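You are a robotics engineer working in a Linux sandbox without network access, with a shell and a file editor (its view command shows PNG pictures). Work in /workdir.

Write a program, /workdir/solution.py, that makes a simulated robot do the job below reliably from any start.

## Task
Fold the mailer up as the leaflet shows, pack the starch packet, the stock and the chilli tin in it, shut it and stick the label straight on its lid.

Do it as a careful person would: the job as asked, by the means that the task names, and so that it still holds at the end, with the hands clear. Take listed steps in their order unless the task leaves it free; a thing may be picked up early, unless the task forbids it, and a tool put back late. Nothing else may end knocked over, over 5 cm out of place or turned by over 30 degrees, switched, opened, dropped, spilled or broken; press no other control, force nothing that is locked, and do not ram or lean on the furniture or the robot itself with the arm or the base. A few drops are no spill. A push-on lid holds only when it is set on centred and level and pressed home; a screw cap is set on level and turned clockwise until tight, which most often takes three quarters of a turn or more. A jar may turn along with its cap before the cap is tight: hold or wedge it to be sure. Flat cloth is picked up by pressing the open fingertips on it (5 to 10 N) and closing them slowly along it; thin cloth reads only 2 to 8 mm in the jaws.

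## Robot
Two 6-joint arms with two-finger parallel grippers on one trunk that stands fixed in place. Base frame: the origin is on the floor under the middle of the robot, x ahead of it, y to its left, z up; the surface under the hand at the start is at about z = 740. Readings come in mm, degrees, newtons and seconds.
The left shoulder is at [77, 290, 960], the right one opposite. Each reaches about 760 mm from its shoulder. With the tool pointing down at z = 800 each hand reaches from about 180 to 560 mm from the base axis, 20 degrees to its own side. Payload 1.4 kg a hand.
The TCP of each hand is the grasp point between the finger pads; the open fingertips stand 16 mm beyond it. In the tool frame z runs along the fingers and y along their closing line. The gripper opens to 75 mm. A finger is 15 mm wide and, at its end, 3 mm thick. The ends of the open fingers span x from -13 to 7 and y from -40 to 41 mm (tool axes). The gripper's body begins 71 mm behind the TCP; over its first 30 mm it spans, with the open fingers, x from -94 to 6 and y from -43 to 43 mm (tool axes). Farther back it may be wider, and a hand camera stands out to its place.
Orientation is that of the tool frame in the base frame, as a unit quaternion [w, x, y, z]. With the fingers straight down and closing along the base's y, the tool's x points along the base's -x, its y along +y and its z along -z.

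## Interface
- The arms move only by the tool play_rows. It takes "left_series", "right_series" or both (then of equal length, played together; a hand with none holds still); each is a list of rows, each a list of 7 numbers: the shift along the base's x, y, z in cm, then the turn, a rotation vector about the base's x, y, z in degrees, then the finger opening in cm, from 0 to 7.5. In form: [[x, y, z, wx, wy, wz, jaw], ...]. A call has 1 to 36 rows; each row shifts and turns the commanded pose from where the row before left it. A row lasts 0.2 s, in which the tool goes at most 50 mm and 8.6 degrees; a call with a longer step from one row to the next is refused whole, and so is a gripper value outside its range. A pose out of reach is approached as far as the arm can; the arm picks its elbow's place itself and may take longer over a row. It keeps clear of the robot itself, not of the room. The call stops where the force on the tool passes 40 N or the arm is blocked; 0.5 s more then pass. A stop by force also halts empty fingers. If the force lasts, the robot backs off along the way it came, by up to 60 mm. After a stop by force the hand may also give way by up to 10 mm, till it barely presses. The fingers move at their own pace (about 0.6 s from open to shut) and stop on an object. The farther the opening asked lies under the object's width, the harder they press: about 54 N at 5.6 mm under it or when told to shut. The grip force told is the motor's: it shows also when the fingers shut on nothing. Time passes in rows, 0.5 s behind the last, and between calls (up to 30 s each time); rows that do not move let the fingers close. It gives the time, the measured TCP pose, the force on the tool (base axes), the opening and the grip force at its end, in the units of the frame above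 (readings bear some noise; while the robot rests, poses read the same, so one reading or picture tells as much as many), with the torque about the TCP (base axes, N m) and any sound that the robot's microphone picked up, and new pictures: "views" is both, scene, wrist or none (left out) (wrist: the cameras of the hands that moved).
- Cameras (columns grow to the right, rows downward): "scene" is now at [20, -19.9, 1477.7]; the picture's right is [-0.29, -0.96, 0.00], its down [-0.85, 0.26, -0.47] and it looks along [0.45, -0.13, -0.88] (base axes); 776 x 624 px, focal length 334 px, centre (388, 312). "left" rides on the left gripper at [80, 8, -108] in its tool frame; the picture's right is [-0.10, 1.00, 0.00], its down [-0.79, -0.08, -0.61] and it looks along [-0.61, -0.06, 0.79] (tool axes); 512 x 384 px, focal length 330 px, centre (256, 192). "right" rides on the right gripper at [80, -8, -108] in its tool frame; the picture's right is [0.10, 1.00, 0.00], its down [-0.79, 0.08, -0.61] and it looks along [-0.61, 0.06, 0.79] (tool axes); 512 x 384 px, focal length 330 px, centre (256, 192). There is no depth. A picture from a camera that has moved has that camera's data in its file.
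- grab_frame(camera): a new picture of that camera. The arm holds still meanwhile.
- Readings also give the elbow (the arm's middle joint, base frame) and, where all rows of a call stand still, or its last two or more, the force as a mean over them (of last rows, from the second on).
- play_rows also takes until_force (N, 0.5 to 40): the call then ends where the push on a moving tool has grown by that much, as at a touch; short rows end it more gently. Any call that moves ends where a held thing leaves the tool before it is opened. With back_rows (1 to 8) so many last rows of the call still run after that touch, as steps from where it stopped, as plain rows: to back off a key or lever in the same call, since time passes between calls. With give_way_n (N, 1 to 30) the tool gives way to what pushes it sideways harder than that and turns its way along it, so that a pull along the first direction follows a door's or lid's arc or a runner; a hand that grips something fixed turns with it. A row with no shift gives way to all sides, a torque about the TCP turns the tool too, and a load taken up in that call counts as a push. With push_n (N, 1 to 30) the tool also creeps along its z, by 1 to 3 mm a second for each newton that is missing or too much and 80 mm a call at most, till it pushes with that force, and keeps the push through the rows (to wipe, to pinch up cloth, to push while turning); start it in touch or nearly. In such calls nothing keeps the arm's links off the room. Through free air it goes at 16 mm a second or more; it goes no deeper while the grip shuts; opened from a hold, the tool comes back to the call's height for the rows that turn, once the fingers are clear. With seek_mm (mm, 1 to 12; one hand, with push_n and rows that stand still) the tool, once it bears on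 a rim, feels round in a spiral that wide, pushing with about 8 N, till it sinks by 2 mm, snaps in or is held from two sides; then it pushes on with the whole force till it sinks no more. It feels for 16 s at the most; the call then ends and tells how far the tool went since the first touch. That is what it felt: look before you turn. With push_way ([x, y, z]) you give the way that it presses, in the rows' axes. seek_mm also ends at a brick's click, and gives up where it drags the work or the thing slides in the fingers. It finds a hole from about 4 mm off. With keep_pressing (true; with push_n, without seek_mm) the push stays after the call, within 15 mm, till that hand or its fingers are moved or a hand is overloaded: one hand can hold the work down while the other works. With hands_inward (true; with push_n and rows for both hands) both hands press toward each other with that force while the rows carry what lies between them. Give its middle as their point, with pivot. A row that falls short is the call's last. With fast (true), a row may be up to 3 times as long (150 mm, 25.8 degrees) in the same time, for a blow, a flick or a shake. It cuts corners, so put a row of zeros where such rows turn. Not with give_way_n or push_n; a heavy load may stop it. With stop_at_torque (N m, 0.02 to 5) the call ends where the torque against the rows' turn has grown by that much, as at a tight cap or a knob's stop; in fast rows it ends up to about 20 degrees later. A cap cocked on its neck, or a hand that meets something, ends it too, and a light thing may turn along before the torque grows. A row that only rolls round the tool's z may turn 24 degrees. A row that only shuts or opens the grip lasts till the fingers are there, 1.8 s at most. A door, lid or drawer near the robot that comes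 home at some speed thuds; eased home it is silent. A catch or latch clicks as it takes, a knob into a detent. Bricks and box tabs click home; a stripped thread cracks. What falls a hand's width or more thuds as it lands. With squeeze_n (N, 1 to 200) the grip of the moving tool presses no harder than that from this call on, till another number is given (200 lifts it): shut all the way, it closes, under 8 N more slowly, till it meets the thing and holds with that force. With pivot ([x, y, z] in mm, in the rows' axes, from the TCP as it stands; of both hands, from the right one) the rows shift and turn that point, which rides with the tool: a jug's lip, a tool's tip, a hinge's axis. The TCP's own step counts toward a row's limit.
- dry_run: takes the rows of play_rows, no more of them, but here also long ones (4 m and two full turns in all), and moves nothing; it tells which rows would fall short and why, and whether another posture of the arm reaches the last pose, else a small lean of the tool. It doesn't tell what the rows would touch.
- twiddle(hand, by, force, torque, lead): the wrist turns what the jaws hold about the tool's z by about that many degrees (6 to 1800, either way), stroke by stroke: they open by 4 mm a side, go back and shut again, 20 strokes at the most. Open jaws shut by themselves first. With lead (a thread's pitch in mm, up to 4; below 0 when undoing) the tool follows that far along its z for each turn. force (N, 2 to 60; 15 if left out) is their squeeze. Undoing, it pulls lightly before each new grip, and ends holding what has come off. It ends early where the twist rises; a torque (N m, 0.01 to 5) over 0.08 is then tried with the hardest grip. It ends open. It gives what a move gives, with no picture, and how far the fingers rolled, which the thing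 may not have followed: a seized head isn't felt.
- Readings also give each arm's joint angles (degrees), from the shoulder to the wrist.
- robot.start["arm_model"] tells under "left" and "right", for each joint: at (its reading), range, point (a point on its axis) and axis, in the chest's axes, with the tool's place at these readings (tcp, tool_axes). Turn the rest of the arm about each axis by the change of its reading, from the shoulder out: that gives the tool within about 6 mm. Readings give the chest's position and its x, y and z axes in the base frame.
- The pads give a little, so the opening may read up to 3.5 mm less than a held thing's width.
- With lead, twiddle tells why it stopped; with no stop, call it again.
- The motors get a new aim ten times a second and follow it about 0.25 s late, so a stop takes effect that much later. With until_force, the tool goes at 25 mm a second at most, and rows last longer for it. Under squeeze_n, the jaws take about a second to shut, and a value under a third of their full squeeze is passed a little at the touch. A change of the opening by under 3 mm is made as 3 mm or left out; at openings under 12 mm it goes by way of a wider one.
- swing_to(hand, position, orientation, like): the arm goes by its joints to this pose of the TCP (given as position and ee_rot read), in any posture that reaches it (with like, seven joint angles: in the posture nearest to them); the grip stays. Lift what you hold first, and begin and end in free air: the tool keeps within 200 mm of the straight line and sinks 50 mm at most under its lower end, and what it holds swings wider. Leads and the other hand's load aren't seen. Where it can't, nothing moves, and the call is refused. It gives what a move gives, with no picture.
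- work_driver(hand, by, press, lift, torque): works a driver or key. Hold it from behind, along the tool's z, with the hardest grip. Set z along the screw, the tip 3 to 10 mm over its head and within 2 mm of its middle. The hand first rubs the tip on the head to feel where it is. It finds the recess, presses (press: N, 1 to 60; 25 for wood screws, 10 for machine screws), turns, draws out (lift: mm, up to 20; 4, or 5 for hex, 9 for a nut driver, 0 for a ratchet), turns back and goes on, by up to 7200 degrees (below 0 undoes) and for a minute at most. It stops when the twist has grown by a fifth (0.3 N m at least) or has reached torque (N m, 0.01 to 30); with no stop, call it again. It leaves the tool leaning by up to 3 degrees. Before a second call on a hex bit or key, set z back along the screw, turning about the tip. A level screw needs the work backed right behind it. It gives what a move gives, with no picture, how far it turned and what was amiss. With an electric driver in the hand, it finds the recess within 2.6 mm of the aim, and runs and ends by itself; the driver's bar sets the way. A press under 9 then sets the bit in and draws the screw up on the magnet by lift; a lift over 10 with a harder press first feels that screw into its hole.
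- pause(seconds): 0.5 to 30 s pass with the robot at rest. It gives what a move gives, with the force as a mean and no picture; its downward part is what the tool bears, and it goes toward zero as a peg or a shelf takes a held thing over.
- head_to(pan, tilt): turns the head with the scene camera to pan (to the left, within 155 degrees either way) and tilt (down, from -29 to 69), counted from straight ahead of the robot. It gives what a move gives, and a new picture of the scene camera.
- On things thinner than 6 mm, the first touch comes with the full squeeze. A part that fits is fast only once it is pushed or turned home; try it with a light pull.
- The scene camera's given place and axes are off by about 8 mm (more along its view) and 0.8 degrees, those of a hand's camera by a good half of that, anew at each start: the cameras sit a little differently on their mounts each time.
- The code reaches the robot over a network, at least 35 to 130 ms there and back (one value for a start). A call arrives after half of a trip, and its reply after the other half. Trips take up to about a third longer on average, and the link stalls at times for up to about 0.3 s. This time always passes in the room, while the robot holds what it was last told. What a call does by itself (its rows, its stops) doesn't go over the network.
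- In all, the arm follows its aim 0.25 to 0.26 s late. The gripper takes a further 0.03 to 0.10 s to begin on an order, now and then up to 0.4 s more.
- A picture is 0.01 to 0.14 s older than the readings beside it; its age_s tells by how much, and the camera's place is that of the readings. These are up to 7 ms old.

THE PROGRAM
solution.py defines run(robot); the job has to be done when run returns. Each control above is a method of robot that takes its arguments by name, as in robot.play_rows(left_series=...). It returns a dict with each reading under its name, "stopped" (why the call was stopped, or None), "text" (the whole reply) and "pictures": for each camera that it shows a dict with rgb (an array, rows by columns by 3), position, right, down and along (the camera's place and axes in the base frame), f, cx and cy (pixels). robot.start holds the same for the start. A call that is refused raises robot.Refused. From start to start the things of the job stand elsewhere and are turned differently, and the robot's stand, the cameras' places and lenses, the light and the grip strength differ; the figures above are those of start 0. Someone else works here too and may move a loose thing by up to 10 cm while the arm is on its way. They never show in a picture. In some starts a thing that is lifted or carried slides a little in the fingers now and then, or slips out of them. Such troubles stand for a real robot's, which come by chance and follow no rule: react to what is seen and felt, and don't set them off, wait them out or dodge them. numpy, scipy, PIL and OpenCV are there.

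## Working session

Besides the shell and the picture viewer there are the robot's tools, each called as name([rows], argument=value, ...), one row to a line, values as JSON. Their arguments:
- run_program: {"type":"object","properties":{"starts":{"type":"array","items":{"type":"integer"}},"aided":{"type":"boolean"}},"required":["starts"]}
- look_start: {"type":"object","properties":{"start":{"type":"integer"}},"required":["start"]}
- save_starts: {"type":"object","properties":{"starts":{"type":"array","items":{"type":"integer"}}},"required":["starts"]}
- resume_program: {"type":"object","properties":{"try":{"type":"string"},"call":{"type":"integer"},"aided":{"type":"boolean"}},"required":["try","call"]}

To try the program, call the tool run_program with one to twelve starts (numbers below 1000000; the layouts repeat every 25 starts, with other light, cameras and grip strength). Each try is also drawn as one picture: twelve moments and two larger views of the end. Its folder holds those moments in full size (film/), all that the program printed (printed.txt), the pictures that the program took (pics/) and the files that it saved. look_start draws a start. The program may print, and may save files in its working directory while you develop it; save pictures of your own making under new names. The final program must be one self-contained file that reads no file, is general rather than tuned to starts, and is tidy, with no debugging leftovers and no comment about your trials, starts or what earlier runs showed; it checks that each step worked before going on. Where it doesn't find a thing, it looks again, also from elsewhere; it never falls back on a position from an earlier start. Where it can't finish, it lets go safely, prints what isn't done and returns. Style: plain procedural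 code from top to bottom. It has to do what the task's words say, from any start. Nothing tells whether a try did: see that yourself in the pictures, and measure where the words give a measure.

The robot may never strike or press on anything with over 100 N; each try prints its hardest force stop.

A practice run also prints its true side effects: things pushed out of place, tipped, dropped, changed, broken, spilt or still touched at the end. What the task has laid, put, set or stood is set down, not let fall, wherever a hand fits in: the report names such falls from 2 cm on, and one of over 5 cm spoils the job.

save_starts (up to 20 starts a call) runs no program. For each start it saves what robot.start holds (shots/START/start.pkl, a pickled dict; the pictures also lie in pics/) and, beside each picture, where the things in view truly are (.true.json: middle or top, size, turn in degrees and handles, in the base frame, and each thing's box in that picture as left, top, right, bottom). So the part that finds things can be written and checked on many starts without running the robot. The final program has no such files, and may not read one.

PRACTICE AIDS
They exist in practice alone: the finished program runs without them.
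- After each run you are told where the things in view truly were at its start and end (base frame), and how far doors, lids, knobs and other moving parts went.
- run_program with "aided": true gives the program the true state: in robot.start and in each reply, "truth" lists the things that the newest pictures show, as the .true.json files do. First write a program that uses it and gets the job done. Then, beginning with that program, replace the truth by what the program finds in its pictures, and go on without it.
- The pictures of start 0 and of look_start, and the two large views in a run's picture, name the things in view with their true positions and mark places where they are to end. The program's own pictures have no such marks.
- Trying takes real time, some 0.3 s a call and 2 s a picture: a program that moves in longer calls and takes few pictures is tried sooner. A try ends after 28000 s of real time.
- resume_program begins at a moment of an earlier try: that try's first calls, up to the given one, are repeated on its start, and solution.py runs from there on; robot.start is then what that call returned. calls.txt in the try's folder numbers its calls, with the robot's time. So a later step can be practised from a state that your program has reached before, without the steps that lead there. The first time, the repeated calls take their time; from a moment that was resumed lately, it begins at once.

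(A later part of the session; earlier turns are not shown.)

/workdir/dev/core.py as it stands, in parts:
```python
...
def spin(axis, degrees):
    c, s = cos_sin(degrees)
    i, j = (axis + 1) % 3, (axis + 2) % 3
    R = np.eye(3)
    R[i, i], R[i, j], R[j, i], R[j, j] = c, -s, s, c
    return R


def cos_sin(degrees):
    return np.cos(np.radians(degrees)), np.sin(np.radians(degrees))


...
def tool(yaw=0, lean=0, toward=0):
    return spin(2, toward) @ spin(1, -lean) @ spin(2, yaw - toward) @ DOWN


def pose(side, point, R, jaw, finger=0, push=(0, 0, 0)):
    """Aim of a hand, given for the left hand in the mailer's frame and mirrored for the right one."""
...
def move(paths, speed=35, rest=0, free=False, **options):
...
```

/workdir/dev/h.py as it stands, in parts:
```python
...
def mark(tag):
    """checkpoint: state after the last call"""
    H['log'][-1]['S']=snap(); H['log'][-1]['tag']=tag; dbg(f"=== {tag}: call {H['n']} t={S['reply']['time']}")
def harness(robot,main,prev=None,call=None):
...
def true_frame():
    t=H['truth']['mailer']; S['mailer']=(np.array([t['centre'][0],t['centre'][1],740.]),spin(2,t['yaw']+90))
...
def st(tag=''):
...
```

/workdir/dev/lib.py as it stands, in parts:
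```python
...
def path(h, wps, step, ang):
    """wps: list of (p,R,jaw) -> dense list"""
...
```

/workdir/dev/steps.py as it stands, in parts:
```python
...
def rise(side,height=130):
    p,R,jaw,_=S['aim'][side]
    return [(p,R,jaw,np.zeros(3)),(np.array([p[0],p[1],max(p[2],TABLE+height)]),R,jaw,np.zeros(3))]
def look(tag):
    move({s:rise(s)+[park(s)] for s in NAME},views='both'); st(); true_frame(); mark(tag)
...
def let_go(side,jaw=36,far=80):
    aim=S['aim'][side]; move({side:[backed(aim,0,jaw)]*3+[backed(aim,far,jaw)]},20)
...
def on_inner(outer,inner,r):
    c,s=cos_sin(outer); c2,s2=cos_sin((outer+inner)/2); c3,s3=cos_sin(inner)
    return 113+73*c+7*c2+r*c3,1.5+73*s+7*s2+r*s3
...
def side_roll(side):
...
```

```bash
cd /workdir; cat dev/steps.py; cat solution.py; cat dev/out.sh; cat dev/vis.py
```

```text
from h import *
def park(side): return pose(side,[-40,210,190],tool(0,10,-90),50)
def rise(side,height=130):
    p,R,jaw,_=S['aim'][side]
    return [(p,R,jaw,np.zeros(3)),(np.array([p[0],p[1],max(p[2],TABLE+height)]),R,jaw,np.zeros(3))]
def look(tag):
    move({s:rise(s)+[park(s)] for s in NAME},views='both'); st(); true_frame(); mark(tag)
def hold(side,u,v,R=tool(0,15),force=20,jaw=75):
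    move({side:[pose(side,[u,v,110],R,jaw),pose(side,[u,v,14],R,jaw)]})
    move({side:[pose(side,[u,v,3],R,jaw),pose(side,[u,v,3],R,jaw,0,[0,0,-force])]},4)
def flap(side,hinge,out,yaw,finger,a,r,lean,N=0,T=0,J=50):
    c,s=cos_sin(a); out=np.array([*out,0.]); up=np.array([0,0,1.])
    radial,along=c*out+s*up,c*up-s*out
    return pose(side,np.array([*hinge,1.5])+r*radial,tool(yaw,lean,np.degrees(np.arctan2(-out[1],-out[0]))),J,finger,T*along-N*radial)
def lift(side,hinge,out,yaw,finger,L,top,N=7,T=2,views='wrist'):
    A=lambda *a: flap(side,hinge,out,yaw,finger,*a)
    land=A(0,L+12,15)
    move({side:[(land[0]+[0,0,100],*land[1:]),(land[0]+[0,0,12],*land[1:])]})
    move({side:[A(0,L+12,15,0,-3),A(0,L,15,0,-3),A(0,L,15,N,-2),A(0,L,15,N,1)]+[A(a,L+d,l,N*k,T) for a,d,l,k in ((10,0,15,1),(20,0,15,1),(30,0,20,.85),(40,0,30,.7),(50,-2,45,.4),(55,-12,50,.15))]},4,views=views); st('lifted')
    move({side:[A(a,L-15,50,0,T) for a in [*range(70,top,15),top]]},7,views=views); st('over')
    move({side:[A(a,L-15,50) for a in range(top,59,-15)]+[A(45,L+30,40)]},14,views=views); st('back')
def back_ear(side):
    hold(-side,70,70); st('hold')
    lift(side,(92,110),(0,1),0,1,54,170)
    move({side:rise(side),-side:rise(-side)})
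def drag(x,y,yaw=0):
    o,A=S['mailer']; a0=np.degrees(np.arctan2(A[1,0],A[0,0])); d=yaw-a0
    n=int(np.ceil(abs(d)/30+1e-6)); goal=np.array([x,y,TABLE])
    for i in range(n):
        frames=[(o+(goal-o)*t/n,spin(2,d/n*(t-i-.5))) for t in np.linspace(i,i+1,5)]
        def P(side,f,z,F=0):
            S['mailer']=f; return pose(side,[0,105,z],tool(0,15,-60),50,0,[0,0,-F])
        move({s:[P(s,frames[0],70),P(s,frames[0],14)] for s in NAME})
        move({s:[P(s,frames[0],3),P(s,frames[0],3,7)]+[P(s,f,3,7) for f in frames[1:]] for s in NAME},5,rest=2); st('dragged')
        move({s:[P(s,frames[-1],3),P(s,frames[-1],70)] for s in NAME},20,views='wrist'); true_frame(); st()
def ear_point(side,a,lean,jaw,r=40,d=25):
    c,s=cos_sin(a)
    return pose(side,np.array([61.5+r*c-d*s,110,1.5+r*s+d*c]),tool(0,lean),jaw)
def swung(aim,point,vector,jaw=None,push=(0,0,0)):
    o,A=S['mailer']; c=o+A@point; R=turn(A@vector)
    return c+R@(aim[0]-c),R@aim[1],aim[2] if jaw is None else jaw,A@push
def backed(aim,d,jaw=None): return aim[0]-d*aim[1][:,2],aim[1],aim[2] if jaw is None else jaw,np.zeros(3)
def pinch(side,aim,jaw=36,far=80):
    move({side:[backed(aim,far,jaw),backed(aim,45,jaw)]},free=True)
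    move({side:[backed(aim,0,jaw)]+[backed(aim,0,0)]*4},12,squeeze_n=200); st('pinched')
def let_go(side,jaw=36,far=80):
    aim=S['aim'][side]; move({side:[backed(aim,0,jaw)]*3+[backed(aim,far,jaw)]},20)
def tilt_back_wall(side,by,press=2):
    aim=S['aim'][side]
    move({side:[swung(aim,[61.5,0,1.5],[0,-a,0],None,[0,0,-press]) for a in np.linspace(0,by,7)]},8,views='wrist'); st('tilted')
def carry(x,y,yaw=0):
    o,A=S['mailer']; a0=np.degrees(np.arctan2(A[1,0],A[0,0])); goal=np.array([x,y,TABLE])
    def moved(aim,t,up):
        R=spin(2,t*(yaw-a0)); return o+t*(goal-o)+R@(aim[0]-o)+[0,0,up],R@aim[1],0,np.zeros(3)
    move({s:[moved(S['aim'][s],t,up) for t,up in ((0,3),(.33,3),(.67,3),(1,3),(1,0))] for s in NAME},10,views='wrist')
    S['mailer']=goal,spin(2,yaw); st('carried')
def back_wall(x,y):
    pinch(LEFT,ear_point(LEFT,0,0,0)); tilt_back_wall(LEFT,48)
    pinch(RIGHT,ear_point(RIGHT,48,0,0)); carry(x,y)
    let_go(LEFT); tilt_back_wall(RIGHT,47); tilt_back_wall(RIGHT,-47); let_go(RIGHT)
def front_wall():
    pinch(RIGHT,ear_point(RIGHT,38,35,0)); tilt_back_wall(RIGHT,-22)
    P=lambda u,z,lean=30: pose(LEFT,[u,80,z],tool(-90,lean,0),60,-1)
    move({LEFT:[P(-135,130,15),P(-140,26,15)]}); move({LEFT:[P(-108,24)]},10,views='both'); st('under')
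    tilt_back_wall(RIGHT,8); let_go(RIGHT); move({RIGHT:rise(RIGHT)},views='both'); st('let go')
    H=lambda u,z,F=0: pose(RIGHT,[u,58,z],tool(0,5),60,0,[0,0,-F])
    move({RIGHT:[H(26,110),H(26,40)]}); move({RIGHT:[H(23,3),H(23,3,20)]},5,views='wrist'); st('hold')
    A=lambda *a: flap(LEFT,(-61.5,80),(-1,0),-90,-1,*a,J=60)
    move({LEFT:[A(50,52,35,0,2),A(70,55,42,0,3),A(90,56,50,0,3)]},7,views='both'); st('up')
    move({LEFT:[A(a,56,50,0,4) for a in (110,130,150,165)]+[A(175,56,50,0,8)]},7,views='both'); st('over')
    move({LEFT:[A(a,56,50) for a in (150,130,110,90)]+[A(70,60,45),A(60,110,30)]},14,views='both'); st('back'); mark('front wall')
def tip_error(side):
    p,R=measured(side); aim=S['aim'][side]
    return p+R@[2,0,16]-aim[0]-aim[1]@[2,0,16]
def fold(side,aim_at,angles,force,views='none'):
    """aim_at(a,T) ; force(a) expected ; adapts to lag"""
    extra=np.zeros(3)
    def A(a):
        p,R,jaw,push=aim_at(a,force(a)); return p,R,jaw,push+extra
    for a0,a1 in zip(angles,angles[1:]):
        if not move({side:[A(a) for a in np.linspace(a0,a1,4)[1:]]},8,views=views): return False
        extra=np.clip(extra-0.2*tip_error(side),-6,6); st(f'a={a1} extra={extra}')
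    return True
def front_fold():
    A=lambda a,T=0,r=None: flap(LEFT,(-61.5,80),(-1,0),-90,-1,a,r or np.interp(a,[20,50],[57,60]),np.interp(a,[20,60,100,140,170],[30,35,50,50,35]),0,T,J=60)
    fold(LEFT,A,[25,50,80,105,125,140],lambda a:2+a*.04,'wrist')
    H=lambda u,z,F=0: pose(RIGHT,[u,58,z],tool(0,5),60,0,[0,0,-F])
    move({RIGHT:[H(23,3,10)]},5)
    fold(LEFT,A,[140,150,160,170,176],lambda a:7.6+(a-140)*.35,'wrist')
    move({LEFT:[A(a,(a-90)*.08) for a in (150,130,110,90)]+[A(70,0,62),A(60,0,110)],RIGHT:[H(23,3,20)]},10,views='both'); st('back'); mark('front wall')
def holder(side,u=10,v=150,F=20):
    H=lambda z,F=0: pose(side,[u,v,z],tool(-90,0),60,0,[0,0,-F])
    move({side:rise(side)+[H(130),H(16)]}); move({side:[H(3),H(3,F)]},5); st('hold')
def ear_grip(side,wall,e,jaw=0,d=38,h=40,lean=8,off=0,up=0):
    W=spin(1,wall-90); E=spin(2,-e)
    return pose(side,[-61.5,110,1.5]+W@E@[off,d,h+up],W@E@tool(90,lean,-90),jaw)
def front_ear(side,wall,e0):
    e1=e0
    while margin(side,ear_grip(side,wall,e1))[0]<4: e1+=2
    off=-38*np.sin(np.radians(e1-e0)); dbg('e1',e1,off)
    G=lambda *a,**k: ear_grip(side,*a,**k)
    move({side:rise(side,140)+[G(wall,max(e1,60),66,off=off,up=100),G(wall,e1,66,off=off,up=60),G(wall,e1,66,off=off,up=35)]})
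    move({side:[G(wall,e1,66,off=off)]},12,views='wrist'); st('around')
    move({side:[G(wall,e1,40,off=off),G(86,e1,20,off=off/2),G(84,e1,0)]+[G(84,e1,0)]*3},12,squeeze_n=200,views='wrist'); st('pinched')
    move({side:[G(82,e) for e in np.linspace(e1,90,7)]},10,views='wrist'); st('90')
    move({side:[G(84,e) for e in (110,130,145)]},8,views='wrist'); st('145')
    move({side:[G(84,e) for e in (155,168)]},8,views='wrist'); st('168')
    move({side:[G(84,e) for e in (140,120,100,84)]},12)
    let_go(side,36,70); move({side:rise(side)},views='both'); st('let go')
def side_holder(side,F=20):
    H=lambda z,F=0: pose(side,[-25,175,z],tool(0,5),46,0,[0,0,-F])
    move({side:rise(side)+[H(130),H(30)]},free=True); move({side:[H(3),H(3,F)]},5); st('hold')
def on_inner(outer,inner,r):
    c,s=cos_sin(outer); c2,s2=cos_sin((outer+inner)/2); c3,s3=cos_sin(inner)
    return 113+73*c+7*c2+r*c3,1.5+73*s+7*s2+r*s3
def side_lift(side):
    L=72; A=lambda *a,**k: flap(side,(0,190),(0,1),0,1,*a,**k); N=5; T=1
    land=A(0,L+9,15)
    move({side:rise(side)+[(land[0]+[0,0,100],*land[1:]),(land[0]+[0,0,40],*land[1:])]},free=True)
    move({side:[A(0,L+9,15,0,-3),A(0,L,15,0,-3),A(0,L,15,N,-2),A(0,L,15,N,1)]+[A(a,L+d,l,N*k,T) for a,d,l,k in ((10,0,15,1),(20,0,15,1),(30,0,20,.85),(40,0,30,.7),(50,-2,45,.6),(58,-10,50,.4),(62,-22,45,.3))]},4,views='wrist'); st('lifted')
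    move({side:[A(62,L-22,l,J=J) for J,l in ((44,38),(34,32),(22,28),(8,28),(0,28),(0,28),(0,28))]},views='wrist',squeeze_n=200); st('pinched')
    if S['reply'][NAME[side]+'_width']<1: raise SystemExit
    G=lambda o,i: pose(side,[0,*on_inner(o,i,47)],tool(0,90-i,-90),0)
    move({side:[G(20,70),G(45,85),G(70,105),G(88,123)]},8,views='both'); st('over')
    move({side:[G(70,102),G(48,82)]},10); let_go(side,40,60); move({side:rise(side,190)},views='both'); st('back')
def hold_back_wall():
    a=ang('back wall')
    pinch(LEFT,ear_point(LEFT,a,15,0),far=65); tilt_back_wall(LEFT,54-a)
    move({RIGHT:rise(RIGHT,130)})
    pinch(RIGHT,ear_point(RIGHT,54,6,0),far=65); let_go(LEFT); move({LEFT:rise(LEFT,170)+[park(LEFT)]})
    tilt_back_wall(RIGHT,39)
    p,R,jaw,_=S['aim'][RIGHT]; move({RIGHT:[(p,R,jaw,np.array([0,0,-15.]))]},5,views='both'); st('held')
def fork(side,v,z,lean,J,push=(0,0,0),u=-20,fwd=22):
    return pose(side,[u,v,z],spin(0,-lean)@tool(0,fwd),J,-1,push)
def side_roll(side):
    F=lambda *a: fork(side,*a)
    def G(o,i,lean,J,T,r=50):
        c,s=cos_sin(i); v,z=on_inner(o,i,r); return F(v+2*s,z-2*c,lean,J,[0,-T*s,T*c])
    move({side:[F(235,200,45,64),F(225,95,55,64)]},free=True,views='wrist'); st('beside')
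    move({side:[G(38,61,55,64,0),G(55,78,55,64,1),G(72,95,55,64,1.5),G(88,112,55,64,2)]},8,views='both'); st('upright')
    move({side:[G(90,135,52,64,3),G(90,155,38,62,3),G(90,180,14,60,3)]},6,views='both'); st('over')
    move({side:[G(90,200,0,56,3),G(90,220,0,48,3),G(90,240,0,35,3)]},3,views='both'); st('down')
    move({side:[G(90,255,0,23,3),G(90,265,0,12,2),F(105,24,0,0,[0,0,-3])]},2,rest=3,views='both'); st('shut')
def side_click(side):
    F=lambda z,J,f,u=22,fwd=38: pose(side,[u,109.5,z],tool(0,fwd),J,0,[0,0,-f])
    move({side:[F(26,18,0,-20,22),F(28,18,0,-20,22),F(28,18,0)]},8,views='wrist'); st('loose')
    move({side:[F(14,15,0),F(12,14,12)]},4,views='wrist'); st('12N')
    move({side:[F(10,14,25)]},4,rest=2,views='wrist'); st('25N')
    move({side:[F(10,0,25)]*4},4,views='wrist'); st('squeezed')
    move({side:[F(12,0,0)]},8,views='wrist'); st('eased')
import sys; sys.path.insert(0,'/workdir/dev')
from steps import *
def run(robot): harness(robot,main,'036',107)
def fine(tag): dbg(tag,[ang('left '+n) for n in ('outer wall','wall top','inner wall')],S['reply']['left_width'],S['reply']['left_finger_force']); st()
def main():
    p,R,jaw,push=S['aim'][LEFT]
    for f in (5,12,25,200):
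        move({LEFT:[(p,R,0,push)]*5},squeeze_n=f,views='wrist'); fine(f'squeeze {f}')
    for i in range(2):
        move({LEFT:[(p,R,13,push)]*3},views='wrist'); fine('open')
        move({LEFT:[(p,R,0,push)]*5},squeeze_n=10,views='wrist'); fine('again')
    move({LEFT:[(p,R,0,push*0)]},5); mark('clicked')
    let_go(LEFT,40,70); move({LEFT:rise(LEFT,150)},views='both'); st('left off')
    let_go(RIGHT,30,70); move({RIGHT:rise(RIGHT,150)},views='both'); st('right off')
    look('end')
#!/bin/bash
cd /workdir; d=runs/$(ls runs | tail -1); cut -c1-${W:-230} $d/dbg.txt | tail -${N:-70}; grep -A12 Traceback $d/printed.txt
[ -n "$1" ] && python3 dev/mont.py last "$@"
exit 0
import numpy as np, cv2, pickle, glob, sys
sys.path.insert(0,'/workdir/dev')
from lib import *
from builtins import print
def load(run):
    d=sorted(glob.glob('/workdir/runs/*'))[-1] if run=='last' else sorted(glob.glob(f'/workdir/runs/{run}*'))[0]
    return pickle.load(open(d+'/log.pkl','rb'))['log']
def proj(pic,P):
    d=np.asarray(P,float)-pic['position']
    z=d@pic['along']
    return np.stack([pic['cx']+pic['f']*(d@pic['right'])/z, pic['cy']+pic['f']*(d@pic['down'])/z],-1)
def ortho(pic,o,a,b,ra,rb,s,grid=10,gamma=1):
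    A,B=np.meshgrid(np.arange(ra[0],ra[1],1/s),np.arange(rb[0],rb[1],1/s))
    uv=proj(pic,np.asarray(o)+A[...,None]*np.asarray(a)+B[...,None]*np.asarray(b)).astype(np.float32)
    im=cv2.remap(np.ascontiguousarray(pic['rgb']),uv[...,0]-.5,uv[...,1]-.5,cv2.INTER_CUBIC)
    im=(255*(im/255.)**gamma).astype(np.uint8)
    if grid:
        for x in range(int(np.ceil(ra[0]/grid))*grid,int(ra[1]),grid):
            X=int((x-ra[0])*s); im[:,X]=im[:,X]*0.7+np.array([0,70,70]); cv2.putText(im,str(x),(X,10),0,0.35,(255,255,0))
        for y in range(int(np.ceil(rb[0]/grid))*grid,int(rb[1]),grid):
            Y=int((y-rb[0])*s); im[Y]=im[Y]*0.7+np.array([0,70,70]); cv2.putText(im,str(y),(0,Y),0,0.35,(255,255,0))
    return im
def write(im,f='/workdir/pics/m.png'): cv2.imwrite(f,im[...,::-1])
```

```bash
cd /workdir
ls runs/037_start2 runs/037_start2/pics | tail -30; tail -8 runs/037_start2/dbg.txt; cat dev/mont.py; cat dev/lay.py | head -50
```

```text
153_left.json
153_left.png
154_left.json
154_left.png
156_left.json
156_left.png
157_left.json
157_left.png
158_left.json
158_left.png
159_left.json
159_left.png
160_left.json
160_left.png
161_left.json
161_left.png
164_left.json
164_left.png
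164_scene.json
164_scene.png
166_right.json
166_right.png
166_scene.json
166_scene.png
167_left.json
167_left.png
167_right.json
167_right.png
167_scene.json
167_scene.png
#114  L[ 21 106 16]e[-1 -3 4]F[-1 0 19]w13 R[ 36 -109 39]e[ 1 2 -3]F[-1 -1 14]w2 M[415 -17 741]-93,0 BW=90 FW=88 LBE=91? LFE=90 LIW=88 LOW=90 LWT=92 L=-1? RBE=90? RFE=82 RLW=-1
again [90.3, 91.9, 88.4] 9.0 29.9
#115  L[ 21 107 16]e[-1 -3 4]F[-2 1 19]w9 R[ 36 -110 39]e[ 1 2 -3]F[-2 -1 14]w2 M[415 -17 741]-93,0 BW=90 FW=88? LBE=91? LFE=90 LIW=88 LOW=90 LWT=92 L=-1? RBE=90? RFE=82 RLW=-1
=== clicked: call 116 t=309.9
#118 left off L[-20 109 139]e[1 0 3]F[ 1 2 -2]w40 R[ 36 -110 39]e[ 1 2 -3]F[-2 -2 14]w2 M[415 -17 742]-93,0 BW=90 FW=88? LBE=91? LFE=90? LIW=88 LOW=90 LWT=91 L=-1 RBE=90? RFE=82 RLW=-1
#120 right off L[-20 109 139]e[1 0 3]F[ 0 0 -1]w40 R[ -12 -109 139]e[0 2 2]F[ 0 0 -3]w30 M[414 -19 741]-94,0 BW=90? FW=88? LBE=91? LFE=90? LIW=88 LOW=90 LWT=91 L=-1 RBE=80 RFE=81 RLW=-1
#121  L[-39 210 192]e[1 0 2]F[-4 0 -1]w49 R[ -39 -209 189]e[ 1 1 -1]F[-4 0 -1]w50 M[414 -19 741]-94,0 BW=90? FW=88? LBE=91? LFE=90 LIW=88 LOW=90 LWT=91 L=-1? RBE=80 RFE=81 RLW=-1
=== end: call 121 t=320.1
import sys,glob
from PIL import Image, ImageDraw
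def mont(files,out='/workdir/pics/m.png',cols=3,scale=1.0,crop=None):
    ims=[]
    for f in files:
        im=Image.open(f).convert('RGB')
        if 'scene' in f or 'film' in f:
            if crop: im=im.crop(crop)
        else: im=im.rotate(180)
        ims.append((f,im))
    W=int(512*scale);H=int(384*scale)
    M=Image.new('RGB',(W*min(cols,len(ims)),H*((len(ims)+cols-1)//cols)))
    for i,(f,im) in enumerate(ims):
        s=min(W/im.width,H/im.height); im=im.resize((int(im.width*s),int(im.height*s)),Image.LANCZOS)
        ImageDraw.Draw(im).text((3,3),f.split('/')[-1],fill=(255,255,0))
        M.paste(im,(W*(i%cols),H*(i//cols)))
    M.save(out)
if __name__=='__main__':
    import argparse
    ap=argparse.ArgumentParser(); ap.add_argument('run'); ap.add_argument('pat',nargs='*'); ap.add_argument('-c',type=int,default=3); ap.add_argument('-s',type=float,default=1); ap.add_argument('--crop',default='218,200,558,455'); ap.add_argument('-o',default='/workdir/pics/m.png'); ap.add_argument('-r',default=':')
    a=ap.parse_args()
    d=sorted(glob.glob('/workdir/runs/*'))[-1] if a.run=='last' else sorted(glob.glob(f'/workdir/runs/{a.run}*'))[0]
    fs=[]
    for p in a.pat or ['']: fs+=sorted(glob.glob(f'{d}/pics/*{p}*.png'))
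    fs=[f for f in fs if '/000_' not in f]
    fs=eval(f'fs[{a.r}]')
    print(d,len(fs))
    mont(fs,a.o,a.c,a.s,tuple(map(int,a.crop.split(','))) if a.crop!='0' else None)
import sys; sys.path.insert(0,'/workdir/dev')
from vis import *
ims=[]
for s in range(25):
    st0=pickle.load(open(f'/workdir/shots/{s}/start.pkl','rb')); pic=st0['pictures']['scene']
    im=ortho(pic,[0,0,740],[0,-1,0],[-1,0,0],(-650,650),(-1000,-100),0.3,grid=0).copy()
    for x in (200,400,600,800): cv2.line(im,(0,int((1000-x)*.3)),(12,int((1000-x)*.3)),(255,0,0))
    cv2.line(im,(195,0),(195,270),(0,255,255)); cv2.putText(im,str(s),(3,15),0,0.6,(255,0,0),2)
    ims.append(im)
write(np.vstack([np.hstack(ims[i*5:i*5+5]) for i in range(5)]))
```

```bash
cd /workdir; python3 dev/mont.py 037 167_ -c 3 -s 1.0; ls runs/037_start2; python3 dev/lay.py; cp pics/m.png pics/lay.png;  python3 dev/mont.py 037 167_ -c 3 -s 1.0
```

```text
/workdir/runs/037_start2 3
calls.txt
dbg.txt
film
film.png
log.pkl
pics
printed.txt
solution.py
/workdir/runs/037_start2 3
```

View /workdir/pics/m.png

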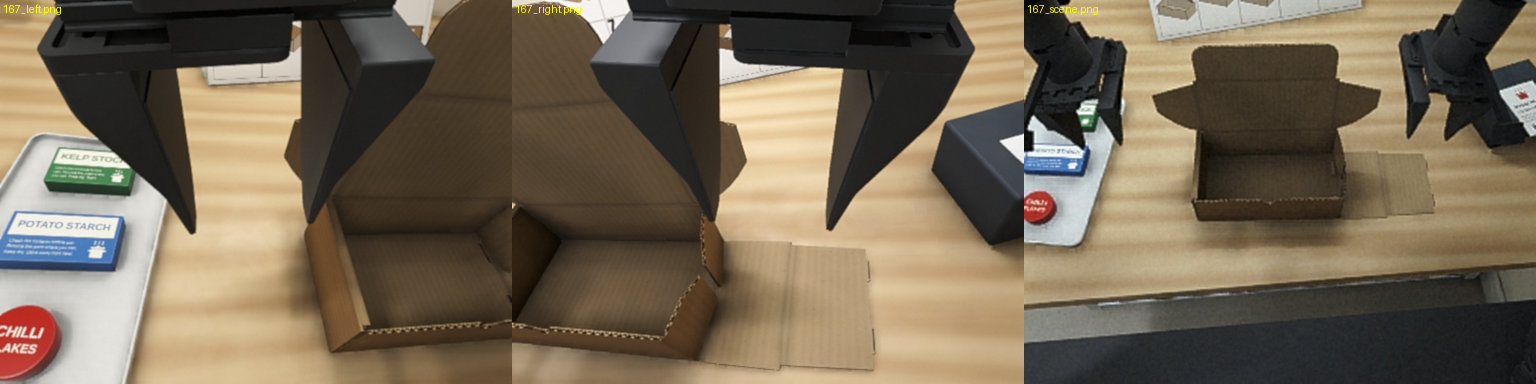

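View /workdir/pics/lay.png

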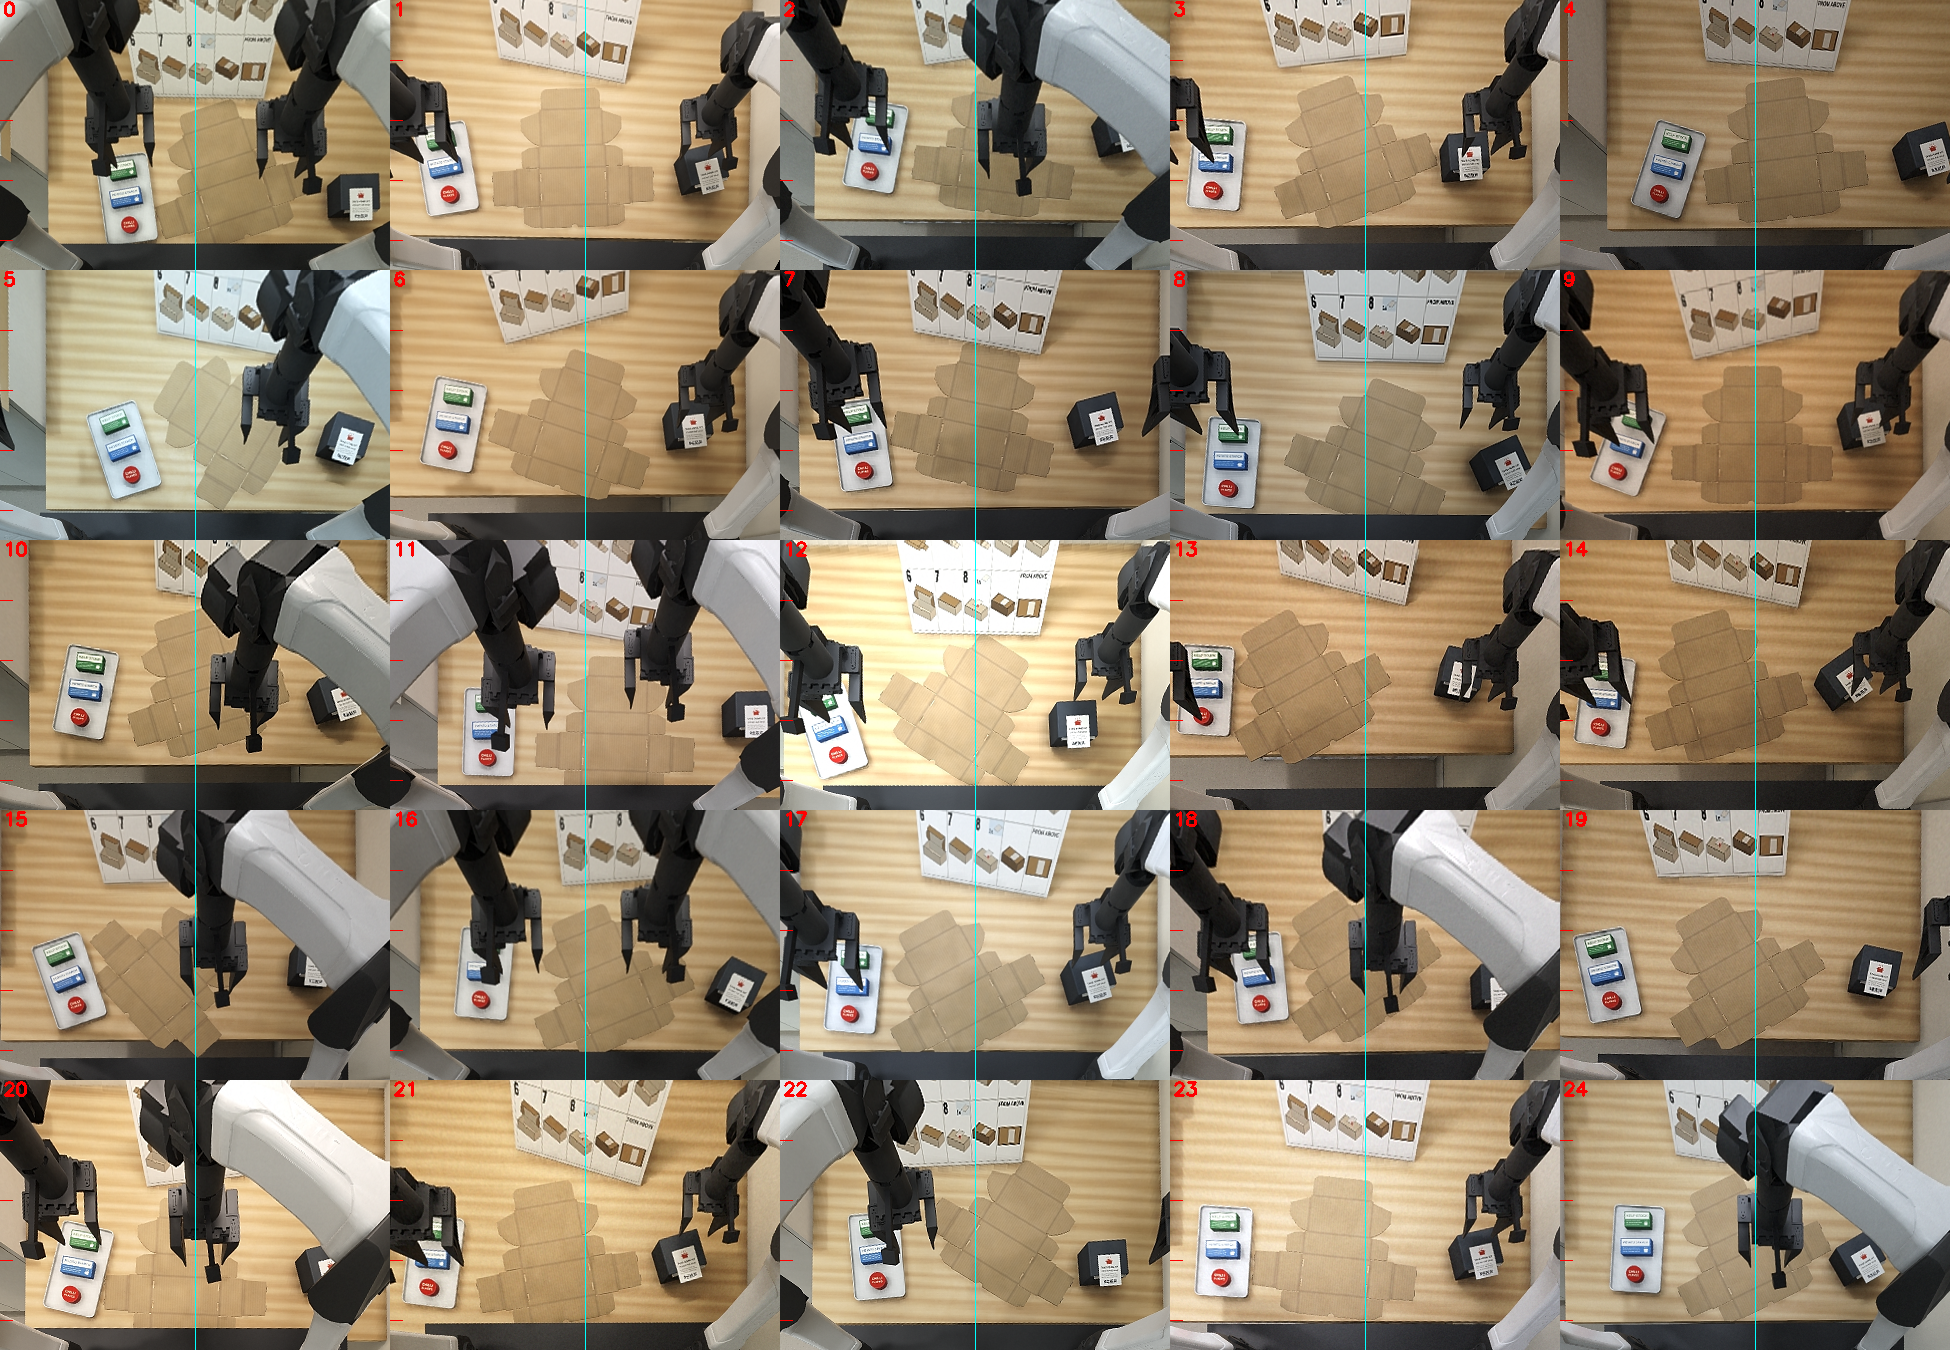

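```bash
cd /workdir; cat >> dev/steps.py <<'EOF'
def side_lift2(side,u=-5):
    L=72; N=5; T=1
    def A(a,r,lean,N=0,T=0,J=50,fwd=0):
        c,s=cos_sin(a)
        return pose(side,[u,190+r*c,1.5+r*s],spin(0,-lean)@tool(0,fwd),J,1,[0,-T*s-N*c,T*c-N*s])
    land=A(0,L+9,15)
    move({side:rise(side)+[(land[0]+[0,0,100],*land[1:]),(land[0]+[0,0,40],*land[1:])]},free=True)
    move({side:[A(0,L+9,15,0,-3),A(0,L,15,0,-3),A(0,L,15,N,-2),A(0,L,15,N,1)]+[A(a,L+d,l,N*k,T,fwd=f) for a,d,l,k,f in ((10,0,15,1,0),(20,0,15,1,0),(30,0,20,.85,0),(40,0,30,.7,0),(50,-2,45,.6,5),(58,-10,50,.4,12),(62,-22,45,.3,20))]},4,views='wrist'); st('lifted')
    move({side:[A(62,L-22,l,J=J,fwd=20) for J,l in ((44,38),(34,32),(22,28),(8,28),(0,28),(0,28),(0,28))]},views='wrist',squeeze_n=200); st('pinched')
    if S['reply'][NAME[side]+'_width']<1: raise SystemExit
    G=lambda o,i: pose(side,[u,*on_inner(o,i,47)],spin(0,i-90)@tool(0,20),0)
    move({side:[G(20,70),G(45,85),G(70,105),G(88,123)]},8,views='both'); st('over')
    move({side:[G(70,102),G(48,82)]},10); let_go(side,40,60); move({side:rise(side,190)},views='both'); st('back')
def wall_holder(side,F=12):
    P=lambda z,J,f=0: pose(side,[-10,109.5,z],tool(0,22),J,0,[0,0,-f])
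    move({side:rise(side,170)+[P(170,44),P(110,44)]},free=True)
    move({side:[P(40,44)]+[P(40,0)]*4+[P(40,0,F)]},15,squeeze_n=200,views='wrist'); st('held')
def latch(side):
    F=lambda z,J,f,u=22,fwd=38: pose(side,[u,109.5,z],tool(0,fwd),J,0,[0,0,-f])
    move({side:[F(26,18,0,-20,22),F(28,18,0,-20,22),F(28,18,0)]},8,views='wrist'); st('loose')
    move({side:[F(14,15,0),F(12,14,12)]},4,views='wrist'); st('12N')
    for i in range(3):
        move({side:[F(12,0,12)]*5},squeeze_n=25,views='wrist'); st('squeezed'); heard='heard' in S['reply']
        move({side:[F(12,13,12)]*3},views='wrist'); st('open')
        if heard or 'heard' in S['reply']: break
    move({side:[F(14,13,0)]},6); let_go(side,40,70); move({side:rise(side,170)},views='both'); st('off')
EOF
cat > solution.py <<'EOF'
import sys; sys.path.insert(0,'/workdir/dev')
from steps import *
def run(robot): harness(robot,main,'037',121)
def main():
    wall_holder(LEFT); true_frame()
    side_lift2(RIGHT); mark('right lifted'); true_frame()
    side_roll(RIGHT); mark('rolled'); true_frame()
    latch(RIGHT); mark('latched')
    let_go(LEFT,40,70); look('end')
EOF
```

```text
(no output)
```

resume_program(try="037_start2", call=121, aided=true)

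```text
start 2: the program ran to its end; ended at 341 s after 6 calls; force stops 0; side effects: kit box left side is still touched; kit box left inner is still touched; picture: runs/038_start2/film.png
truly, at the start (base frame, mm): mailer middle [405.0, -50.0, 741.0], turned -97.0 degrees; starch packet middle [488.0, 336.0, 754.0], turned -97.0 degrees; mailer inside top [409.0, -51.0, 743.0], turned -97.0 degrees; stock middle [575.0, 320.0, 754.0], turned -97.0 degrees; chilli tin middle [398.0, 352.0, 754.0], turned -100.0 degrees; label middle [483.0, -454.0, 815.0], turned -75.0 degrees; mailer front wall middle [308.0, -38.0, 741.0], turned to 0.0 degrees (shut 90.0, open 0.0); mailer right front ear middle [292.0, -174.0, 741.0], turned to -0.0 degrees (shut 90.0, open 0.0); mailer left inner wall middle [434.0, 177.0, 741.0], turned to 0.0 degrees (shut 90.0, open 0.0); mailer left front ear middle [327.0, 99.0, 741.0], turned to -0.0 degrees (shut 90.0, open 0.0); mailer left wall top middle [429.0, 138.0, 741.0], turned to 0.0 degrees (shut 90.0, open 0.0); mailer left outer wall middle [424.0, 99.0, 741.0], turned to 0.0 degrees (shut 90.0, open 0.0); mailer right outer wall middle [386.0, -199.0, 741.0], turned to 0.0 degrees (shut 90.0, open 0.0); white goods tray middle [485.0, 337.0, 747.0], turned -100.0 degrees; mailer right wall top middle [381.0, -239.0, 741.0], turned to 0.0 degrees (shut 90.0, open 0.0); mailer back wall middle [502.0, -63.0, 741.0], turned to -0.0 degrees (shut 90.0, open 0.0)
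truly, at the end (base frame, mm): mailer middle [414.0, -17.0, 741.0], turned -94.0 degrees; starch packet middle [488.0, 336.0, 754.0], turned -97.0 degrees; mailer inside top [418.0, -17.0, 743.0], turned -94.0 degrees; stock middle [575.0, 320.0, 754.0], turned -97.0 degrees; chilli tin middle [398.0, 352.0, 754.0], turned -100.0 degrees; mailer left inner wall middle [422.0, 90.0, 778.0], turned to 90.1 degrees (shut 90.0, open 0.0); mailer left outer wall middle [422.0, 96.0, 778.0], turned to 90.3 degrees (shut 90.0, open 0.0); mailer left wall top middle [422.0, 92.0, 814.0], turned to 90.3 degrees (shut 90.0, open 0.0); mailer left front ear middle [387.0, 95.0, 778.0], turned to 90.0 degrees (shut 90.0, open 0.0); mailer right inner wall middle [399.0, -245.0, 742.0], turned to 0.0 degrees (shut 90.0, open 0.0); mailer right wall top middle [401.0, -206.0, 742.0], turned to -0.2 degrees (shut 90.0, open 0.0); mailer right outer wall middle [404.0, -166.0, 742.0], turned to 0.1 degrees (shut 90.0, open 0.0); mailer left lid wing middle [485.0, 108.0, 875.0], turned to 0.1 degrees (shut 90.0, open 0.0); mailer right front ear middle [371.0, -128.0, 778.0], turned to 81.1 degrees (shut 90.0, open 0.0); mailer right back ear middle [441.0, -133.0, 777.0], turned to 80.2 degrees (shut 90.0, open 0.0); mailer front wall middle [352.0, -12.0, 778.0], turned to 88.2 degrees (shut 90.0, open 0.0)
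truly, parts that move: mailer front wall turns from 90 (shut) to 0 (open) degrees: 0 at the start, 0 to 88.2 on the way, 88.2 at the end; mailer right front ear turns from 90 (shut) to 0 (open) degrees: -0 at the start, -0 to 82 on the way, 81.1 at the end; mailer left inner wall turns from 90 (shut) to 0 (open) degrees: 0 at the start, 0 to 110.2 on the way, 90.1 at the end; mailer left front ear turns from 90 (shut) to 0 (open) degrees: -0 at the start, -0 to 90.7 on the way, 90 at the end; mailer left wall top turns from 90 (shut) to 0 (open) degrees: 0 at the start, 0 to 91.9 on the way, 90.3 at the end; mailer left outer wall turns from 90 (shut) to 0 (open) degrees: 0 at the start, 0 to 90.4 on the way, 90.3 at the end; mailer right outer wall turns from 90 (shut) to 0 (open) degrees: 0 at the start, 0 to 0.1 on the way, 0.1 at the end; mailer right wall top turns from 90 (shut) to 0 (open) degrees: 0 at the start, -0.4 to 0 on the way, -0.2 at the end
```

```bash
cd /workdir; dev/out.sh _ -c 6 -s 0.55
```

```text
#123 held L[ -9 108 37]e[ 1 -2 -3]F[ 0 2 15]w9 R[ -35 -208 189]e[ 2 1 -1]F[-3 -1 0]w50 M[414 -17 741]-94,0 BW=90 FW=88 LBE=90 LFE=90 LIW=90 LOW=90 LWT=90 L=-1 RBE=80? RFE=81? RLW=-1
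#126 lifted L[ -9 106 37]e[ 1 -2 -3]F[ 0 0 14]w9 R[ -8 -192 66]e[-3 3 3]F[ 4 -2 -3]w50 M[414 -17 741]-94,0 BW=90? FW=88? LBE=90 LFE=90 LIW=90 LOW=90 LWT=90 L=-1? RBE=80 RFE=81 RLW=-1?
#127 pinched L[ -9 105 37]e[ 1 -2 -3]F[ 0 1 14]w9 R[ -2 -213 48]e[3 1 3]F[-1 1 1]w0 M[414 -17 741]-94,0 BW=90? FW=88? LBE=90? LFE=90 LIW=90 LOW=90 LWT=90 L=-1? RBE=80 RFE=81 RLW=-1?
/workdir/runs/038_start2 6
```

```bash
cd /workdir; cat runs/038_start2/calls.txt | tail -8 | cut -c1-200; ls runs/038_start2/pics | tail -20; python3 dev/mont.py last _ -c 3 -s 1 -r=-6:
```

```text
120 317.4 s play_rows
121 320.1 s play_rows
122 322.5 s play_rows
123 326.4 s play_rows
124 328.3 s play_rows
125 336.1 s play_rows
126 338.9 s play_rows
127 341.3 s play_rows
169_left.json
169_left.png
169_right.json
169_right.png
169_scene.json
169_scene.png
171_left.json
171_left.png
174_right.json
174_right.png
176_right.json
176_right.png
/workdir/runs/038_start2 6
```

View /workdir/pics/m.png

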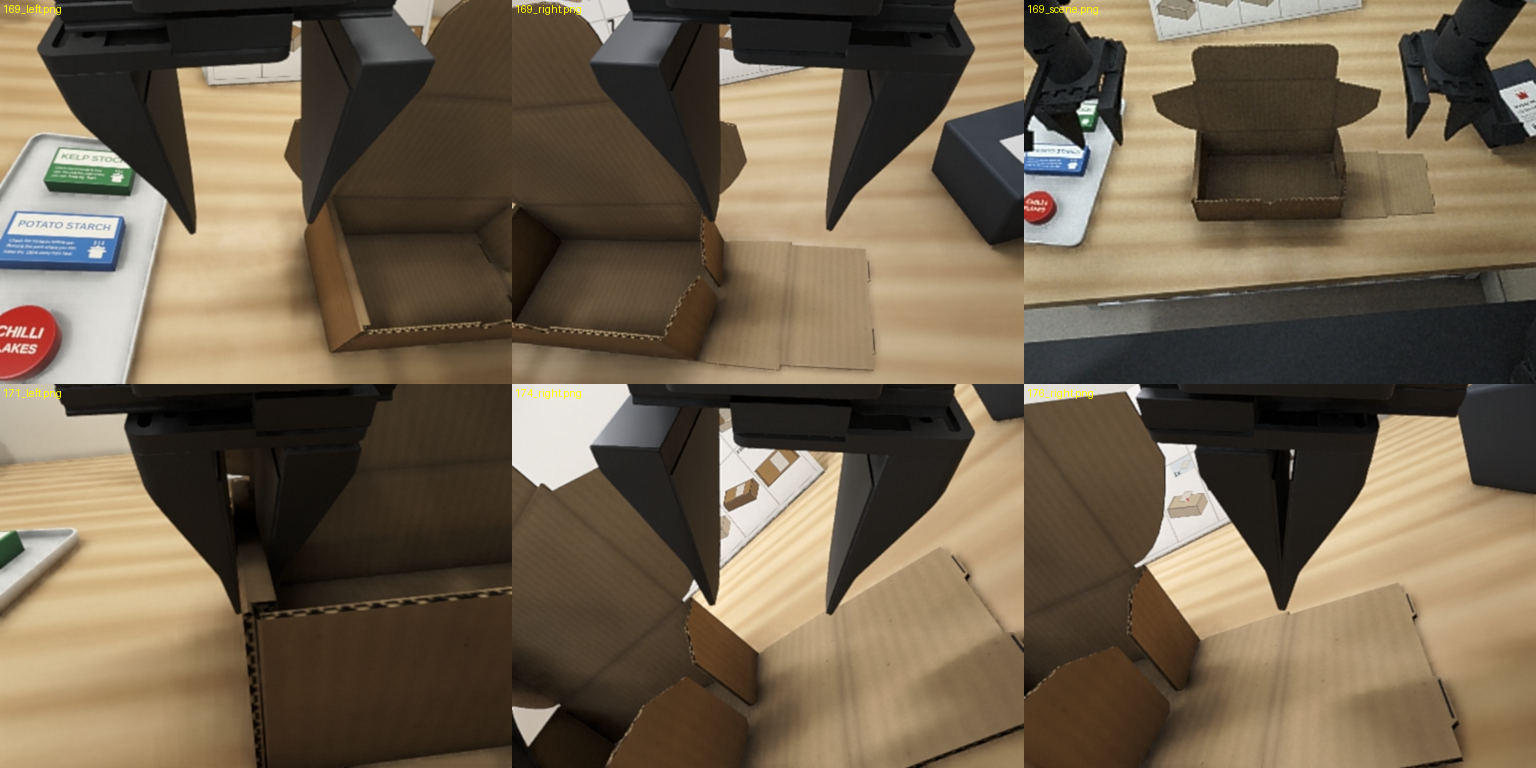

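```bash
cd /workdir; cat > solution.py <<'EOF'
import sys; sys.path.insert(0,'/workdir/dev')
from steps import *
def run(robot): harness(robot,main,'038',123)
def main():
    true_frame(); side=RIGHT; u=-5; L=72; N=5; T=1
    def A(a,r,lean,N=0,T=0,J=50,fwd=0):
        c,s=cos_sin(a)
        return pose(side,[u,190+r*c,1.5+r*s],spin(0,-lean)@tool(0,fwd),J,1,[0,-T*s-N*c,T*c-N*s])
    land=A(0,L+9,15)
    move({side:rise(side)+[(land[0]+[0,0,100],*land[1:]),(land[0]+[0,0,40],*land[1:])]},free=True,views='wrist'); st('above')
    move({side:[A(0,L+9,15,0,-3)]},4,views='wrist'); st('landed')
    move({side:[A(0,L,15,0,-3),A(0,L,15,N,-2)]},4,views='wrist'); st('pushed')
    move({side:[A(0,L,15,N,1),A(10,L,15,N,1)]},4,views='wrist'); st('10')
EOF
```

```text
(no output)
```

resume_program(try="038_start2", call=123, aided=true)

```text
start 2: the program ran to its end; ended at 335 s after 4 calls; force stops 0; side effects: kit box right inner is still touched; kit box left side is still touched; kit box left inner is still touched; picture: runs/039_start2/film.png
truly, at the start (base frame, mm): mailer middle [405.0, -50.0, 741.0], turned -97.0 degrees; starch packet middle [488.0, 336.0, 754.0], turned -97.0 degrees; mailer inside top [409.0, -51.0, 743.0], turned -97.0 degrees; stock middle [575.0, 320.0, 754.0], turned -97.0 degrees; chilli tin middle [398.0, 352.0, 754.0], turned -100.0 degrees; label middle [483.0, -454.0, 815.0], turned -75.0 degrees; mailer front wall middle [308.0, -38.0, 741.0], turned to 0.0 degrees (shut 90.0, open 0.0); mailer right front ear middle [292.0, -174.0, 741.0], turned to -0.0 degrees (shut 90.0, open 0.0); mailer left inner wall middle [434.0, 177.0, 741.0], turned to 0.0 degrees (shut 90.0, open 0.0); mailer left front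 ear middle [327.0, 99.0, 741.0], turned to -0.0 degrees (shut 90.0, open 0.0); mailer left wall top middle [429.0, 138.0, 741.0], turned to 0.0 degrees (shut 90.0, open 0.0); mailer left outer wall middle [424.0, 99.0, 741.0], turned to 0.0 degrees (shut 90.0, open 0.0); mailer right outer wall middle [386.0, -199.0, 741.0], turned to 0.0 degrees (shut 90.0, open 0.0); white goods tray middle [485.0, 337.0, 747.0], turned -100.0 degrees; mailer right wall top middle [381.0, -239.0, 741.0], turned to 0.0 degrees (shut 90.0, open 0.0); mailer back wall middle [502.0, -63.0, 741.0], turned to -0.0 degrees (shut 90.0, open 0.0)
truly, at the end (base frame, mm): mailer middle [414.0, -17.0, 741.0], turned -94.0 degrees; starch packet middle [488.0, 336.0, 754.0], turned -97.0 degrees; mailer inside top [418.0, -17.0, 743.0], turned -94.0 degrees; stock middle [575.0, 320.0, 754.0], turned -97.0 degrees; chilli tin middle [398.0, 352.0, 754.0], turned -100.0 degrees; label middle [483.0, -454.0, 815.0], turned -75.0 degrees; mailer left inner wall middle [422.0, 90.0, 778.0], turned to 90.1 degrees (shut 90.0, open 0.0); mailer left outer wall middle [422.0, 96.0, 778.0], turned to 90.3 degrees (shut 90.0, open 0.0); mailer left wall top middle [422.0, 92.0, 814.0], turned to 90.3 degrees (shut 90.0, open 0.0); mailer left front ear middle [387.0, 95.0, 778.0], turned to 90.0 degrees (shut 90.0, open 0.0); mailer right inner wall middle [399.0, -245.0, 751.0], turned to 2.3 degrees (shut 90.0, open 0.0); mailer right wall top middle [402.0, -206.0, 746.0], turned to 2.5 degrees (shut 90.0, open 0.0); mailer right outer wall middle [404.0, -166.0, 744.0], turned to 3.1 degrees (shut 90.0, open 0.0); mailer left lid wing middle [485.0, 108.0, 875.0], turned to 0.1 degrees (shut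 90.0, open 0.0); mailer front wall middle [352.0, -12.0, 778.0], turned to 88.2 degrees (shut 90.0, open 0.0); mailer right front ear middle [372.0, -128.0, 778.0], turned to 81.1 degrees (shut 90.0, open 0.0)
truly, parts that move: mailer front wall turns from 90 (shut) to 0 (open) degrees: 0 at the start, 0 to 88.2 on the way, 88.2 at the end; mailer right front ear turns from 90 (shut) to 0 (open) degrees: -0 at the start, -0 to 81.1 on the way, 81.1 at the end; mailer left inner wall turns from 90 (shut) to 0 (open) degrees: 0 at the start, 0 to 90.1 on the way, 90.1 at the end; mailer left front ear turns from 90 (shut) to 0 (open) degrees: -0 at the start, -0 to 90 on the way, 90 at the end; mailer left wall top turns from 90 (shut) to 0 (open) degrees: 0 at the start, 0 to 91.2 on the way, 90.3 at the end; mailer left outer wall turns from 90 (shut) to 0 (open) degrees: 0 at the start, 0 to 90.3 on the way, 90.3 at the end; mailer right outer wall turns from 90 (shut) to 0 (open) degrees: 0 at the start, 0 to 3.1 on the way, 3.1 at the end; mailer right wall top turns from 90 (shut) to 0 (open) degrees: 0 at the start, -0.4 to 2.5 on the way, 2.5 at the end
```

```bash
cd /workdir; dev/out.sh right -c 2 -s 1.4 -r=-4:
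```

```text
#124 above L[ -9 105 37]e[ 1 -2 -3]F[ 1 0 14]w9 R[ -5 -245 45]e[ 0 2 -3]F[2 0 2]w50 M[414 -17 741]-94,0 BW=90 FW=88 LBE=90? LFE=90 LIW=90 LOW=90 LWT=90 L=-1? RBE=80? RFE=81? RLW=-1?
#125 landed L[ -9 105 37]e[ 1 -2 -3]F[-1 1 14]w9 R[ -8 -247 7]e[-3 0 -1]F[-2 -1 4]w50 M[414 -17 741]-94,0 BW=90 FW=88 LBE=90? LFE=90 LIW=90 LOW=90 LWT=90 L=-1? RBE=80? RFE=81? RLW=-1?
#126 pushed L[ -9 105 37]e[ 1 -2 -3]F[ 0 0 15]w9 R[ -9 -236 7]e[-4 2 0]F[ 1 -4 2]w50 M[414 -17 741]-94,0 BW=90 FW=88 LBE=90? LFE=90 LIW=90 LOW=90 LWT=90 L=-1? RBE=80? RFE=81? RLW=-1?
#127 10 L[ -9 105 37]e[ 1 -2 -3]F[ 0 0 14]w9 R[ -8 -235 23]e[-3 1 2]F[ 1 -4 -2]w50 M[414 -17 741]-94,0 BW=90? FW=88 LBE=90? LFE=90 LIW=90 LOW=90 LWT=90 L=-1? RBE=80? RFE=81 RIW=2 RLW=-1? ROW=3 RWT=2
/workdir/runs/039_start2 4
```

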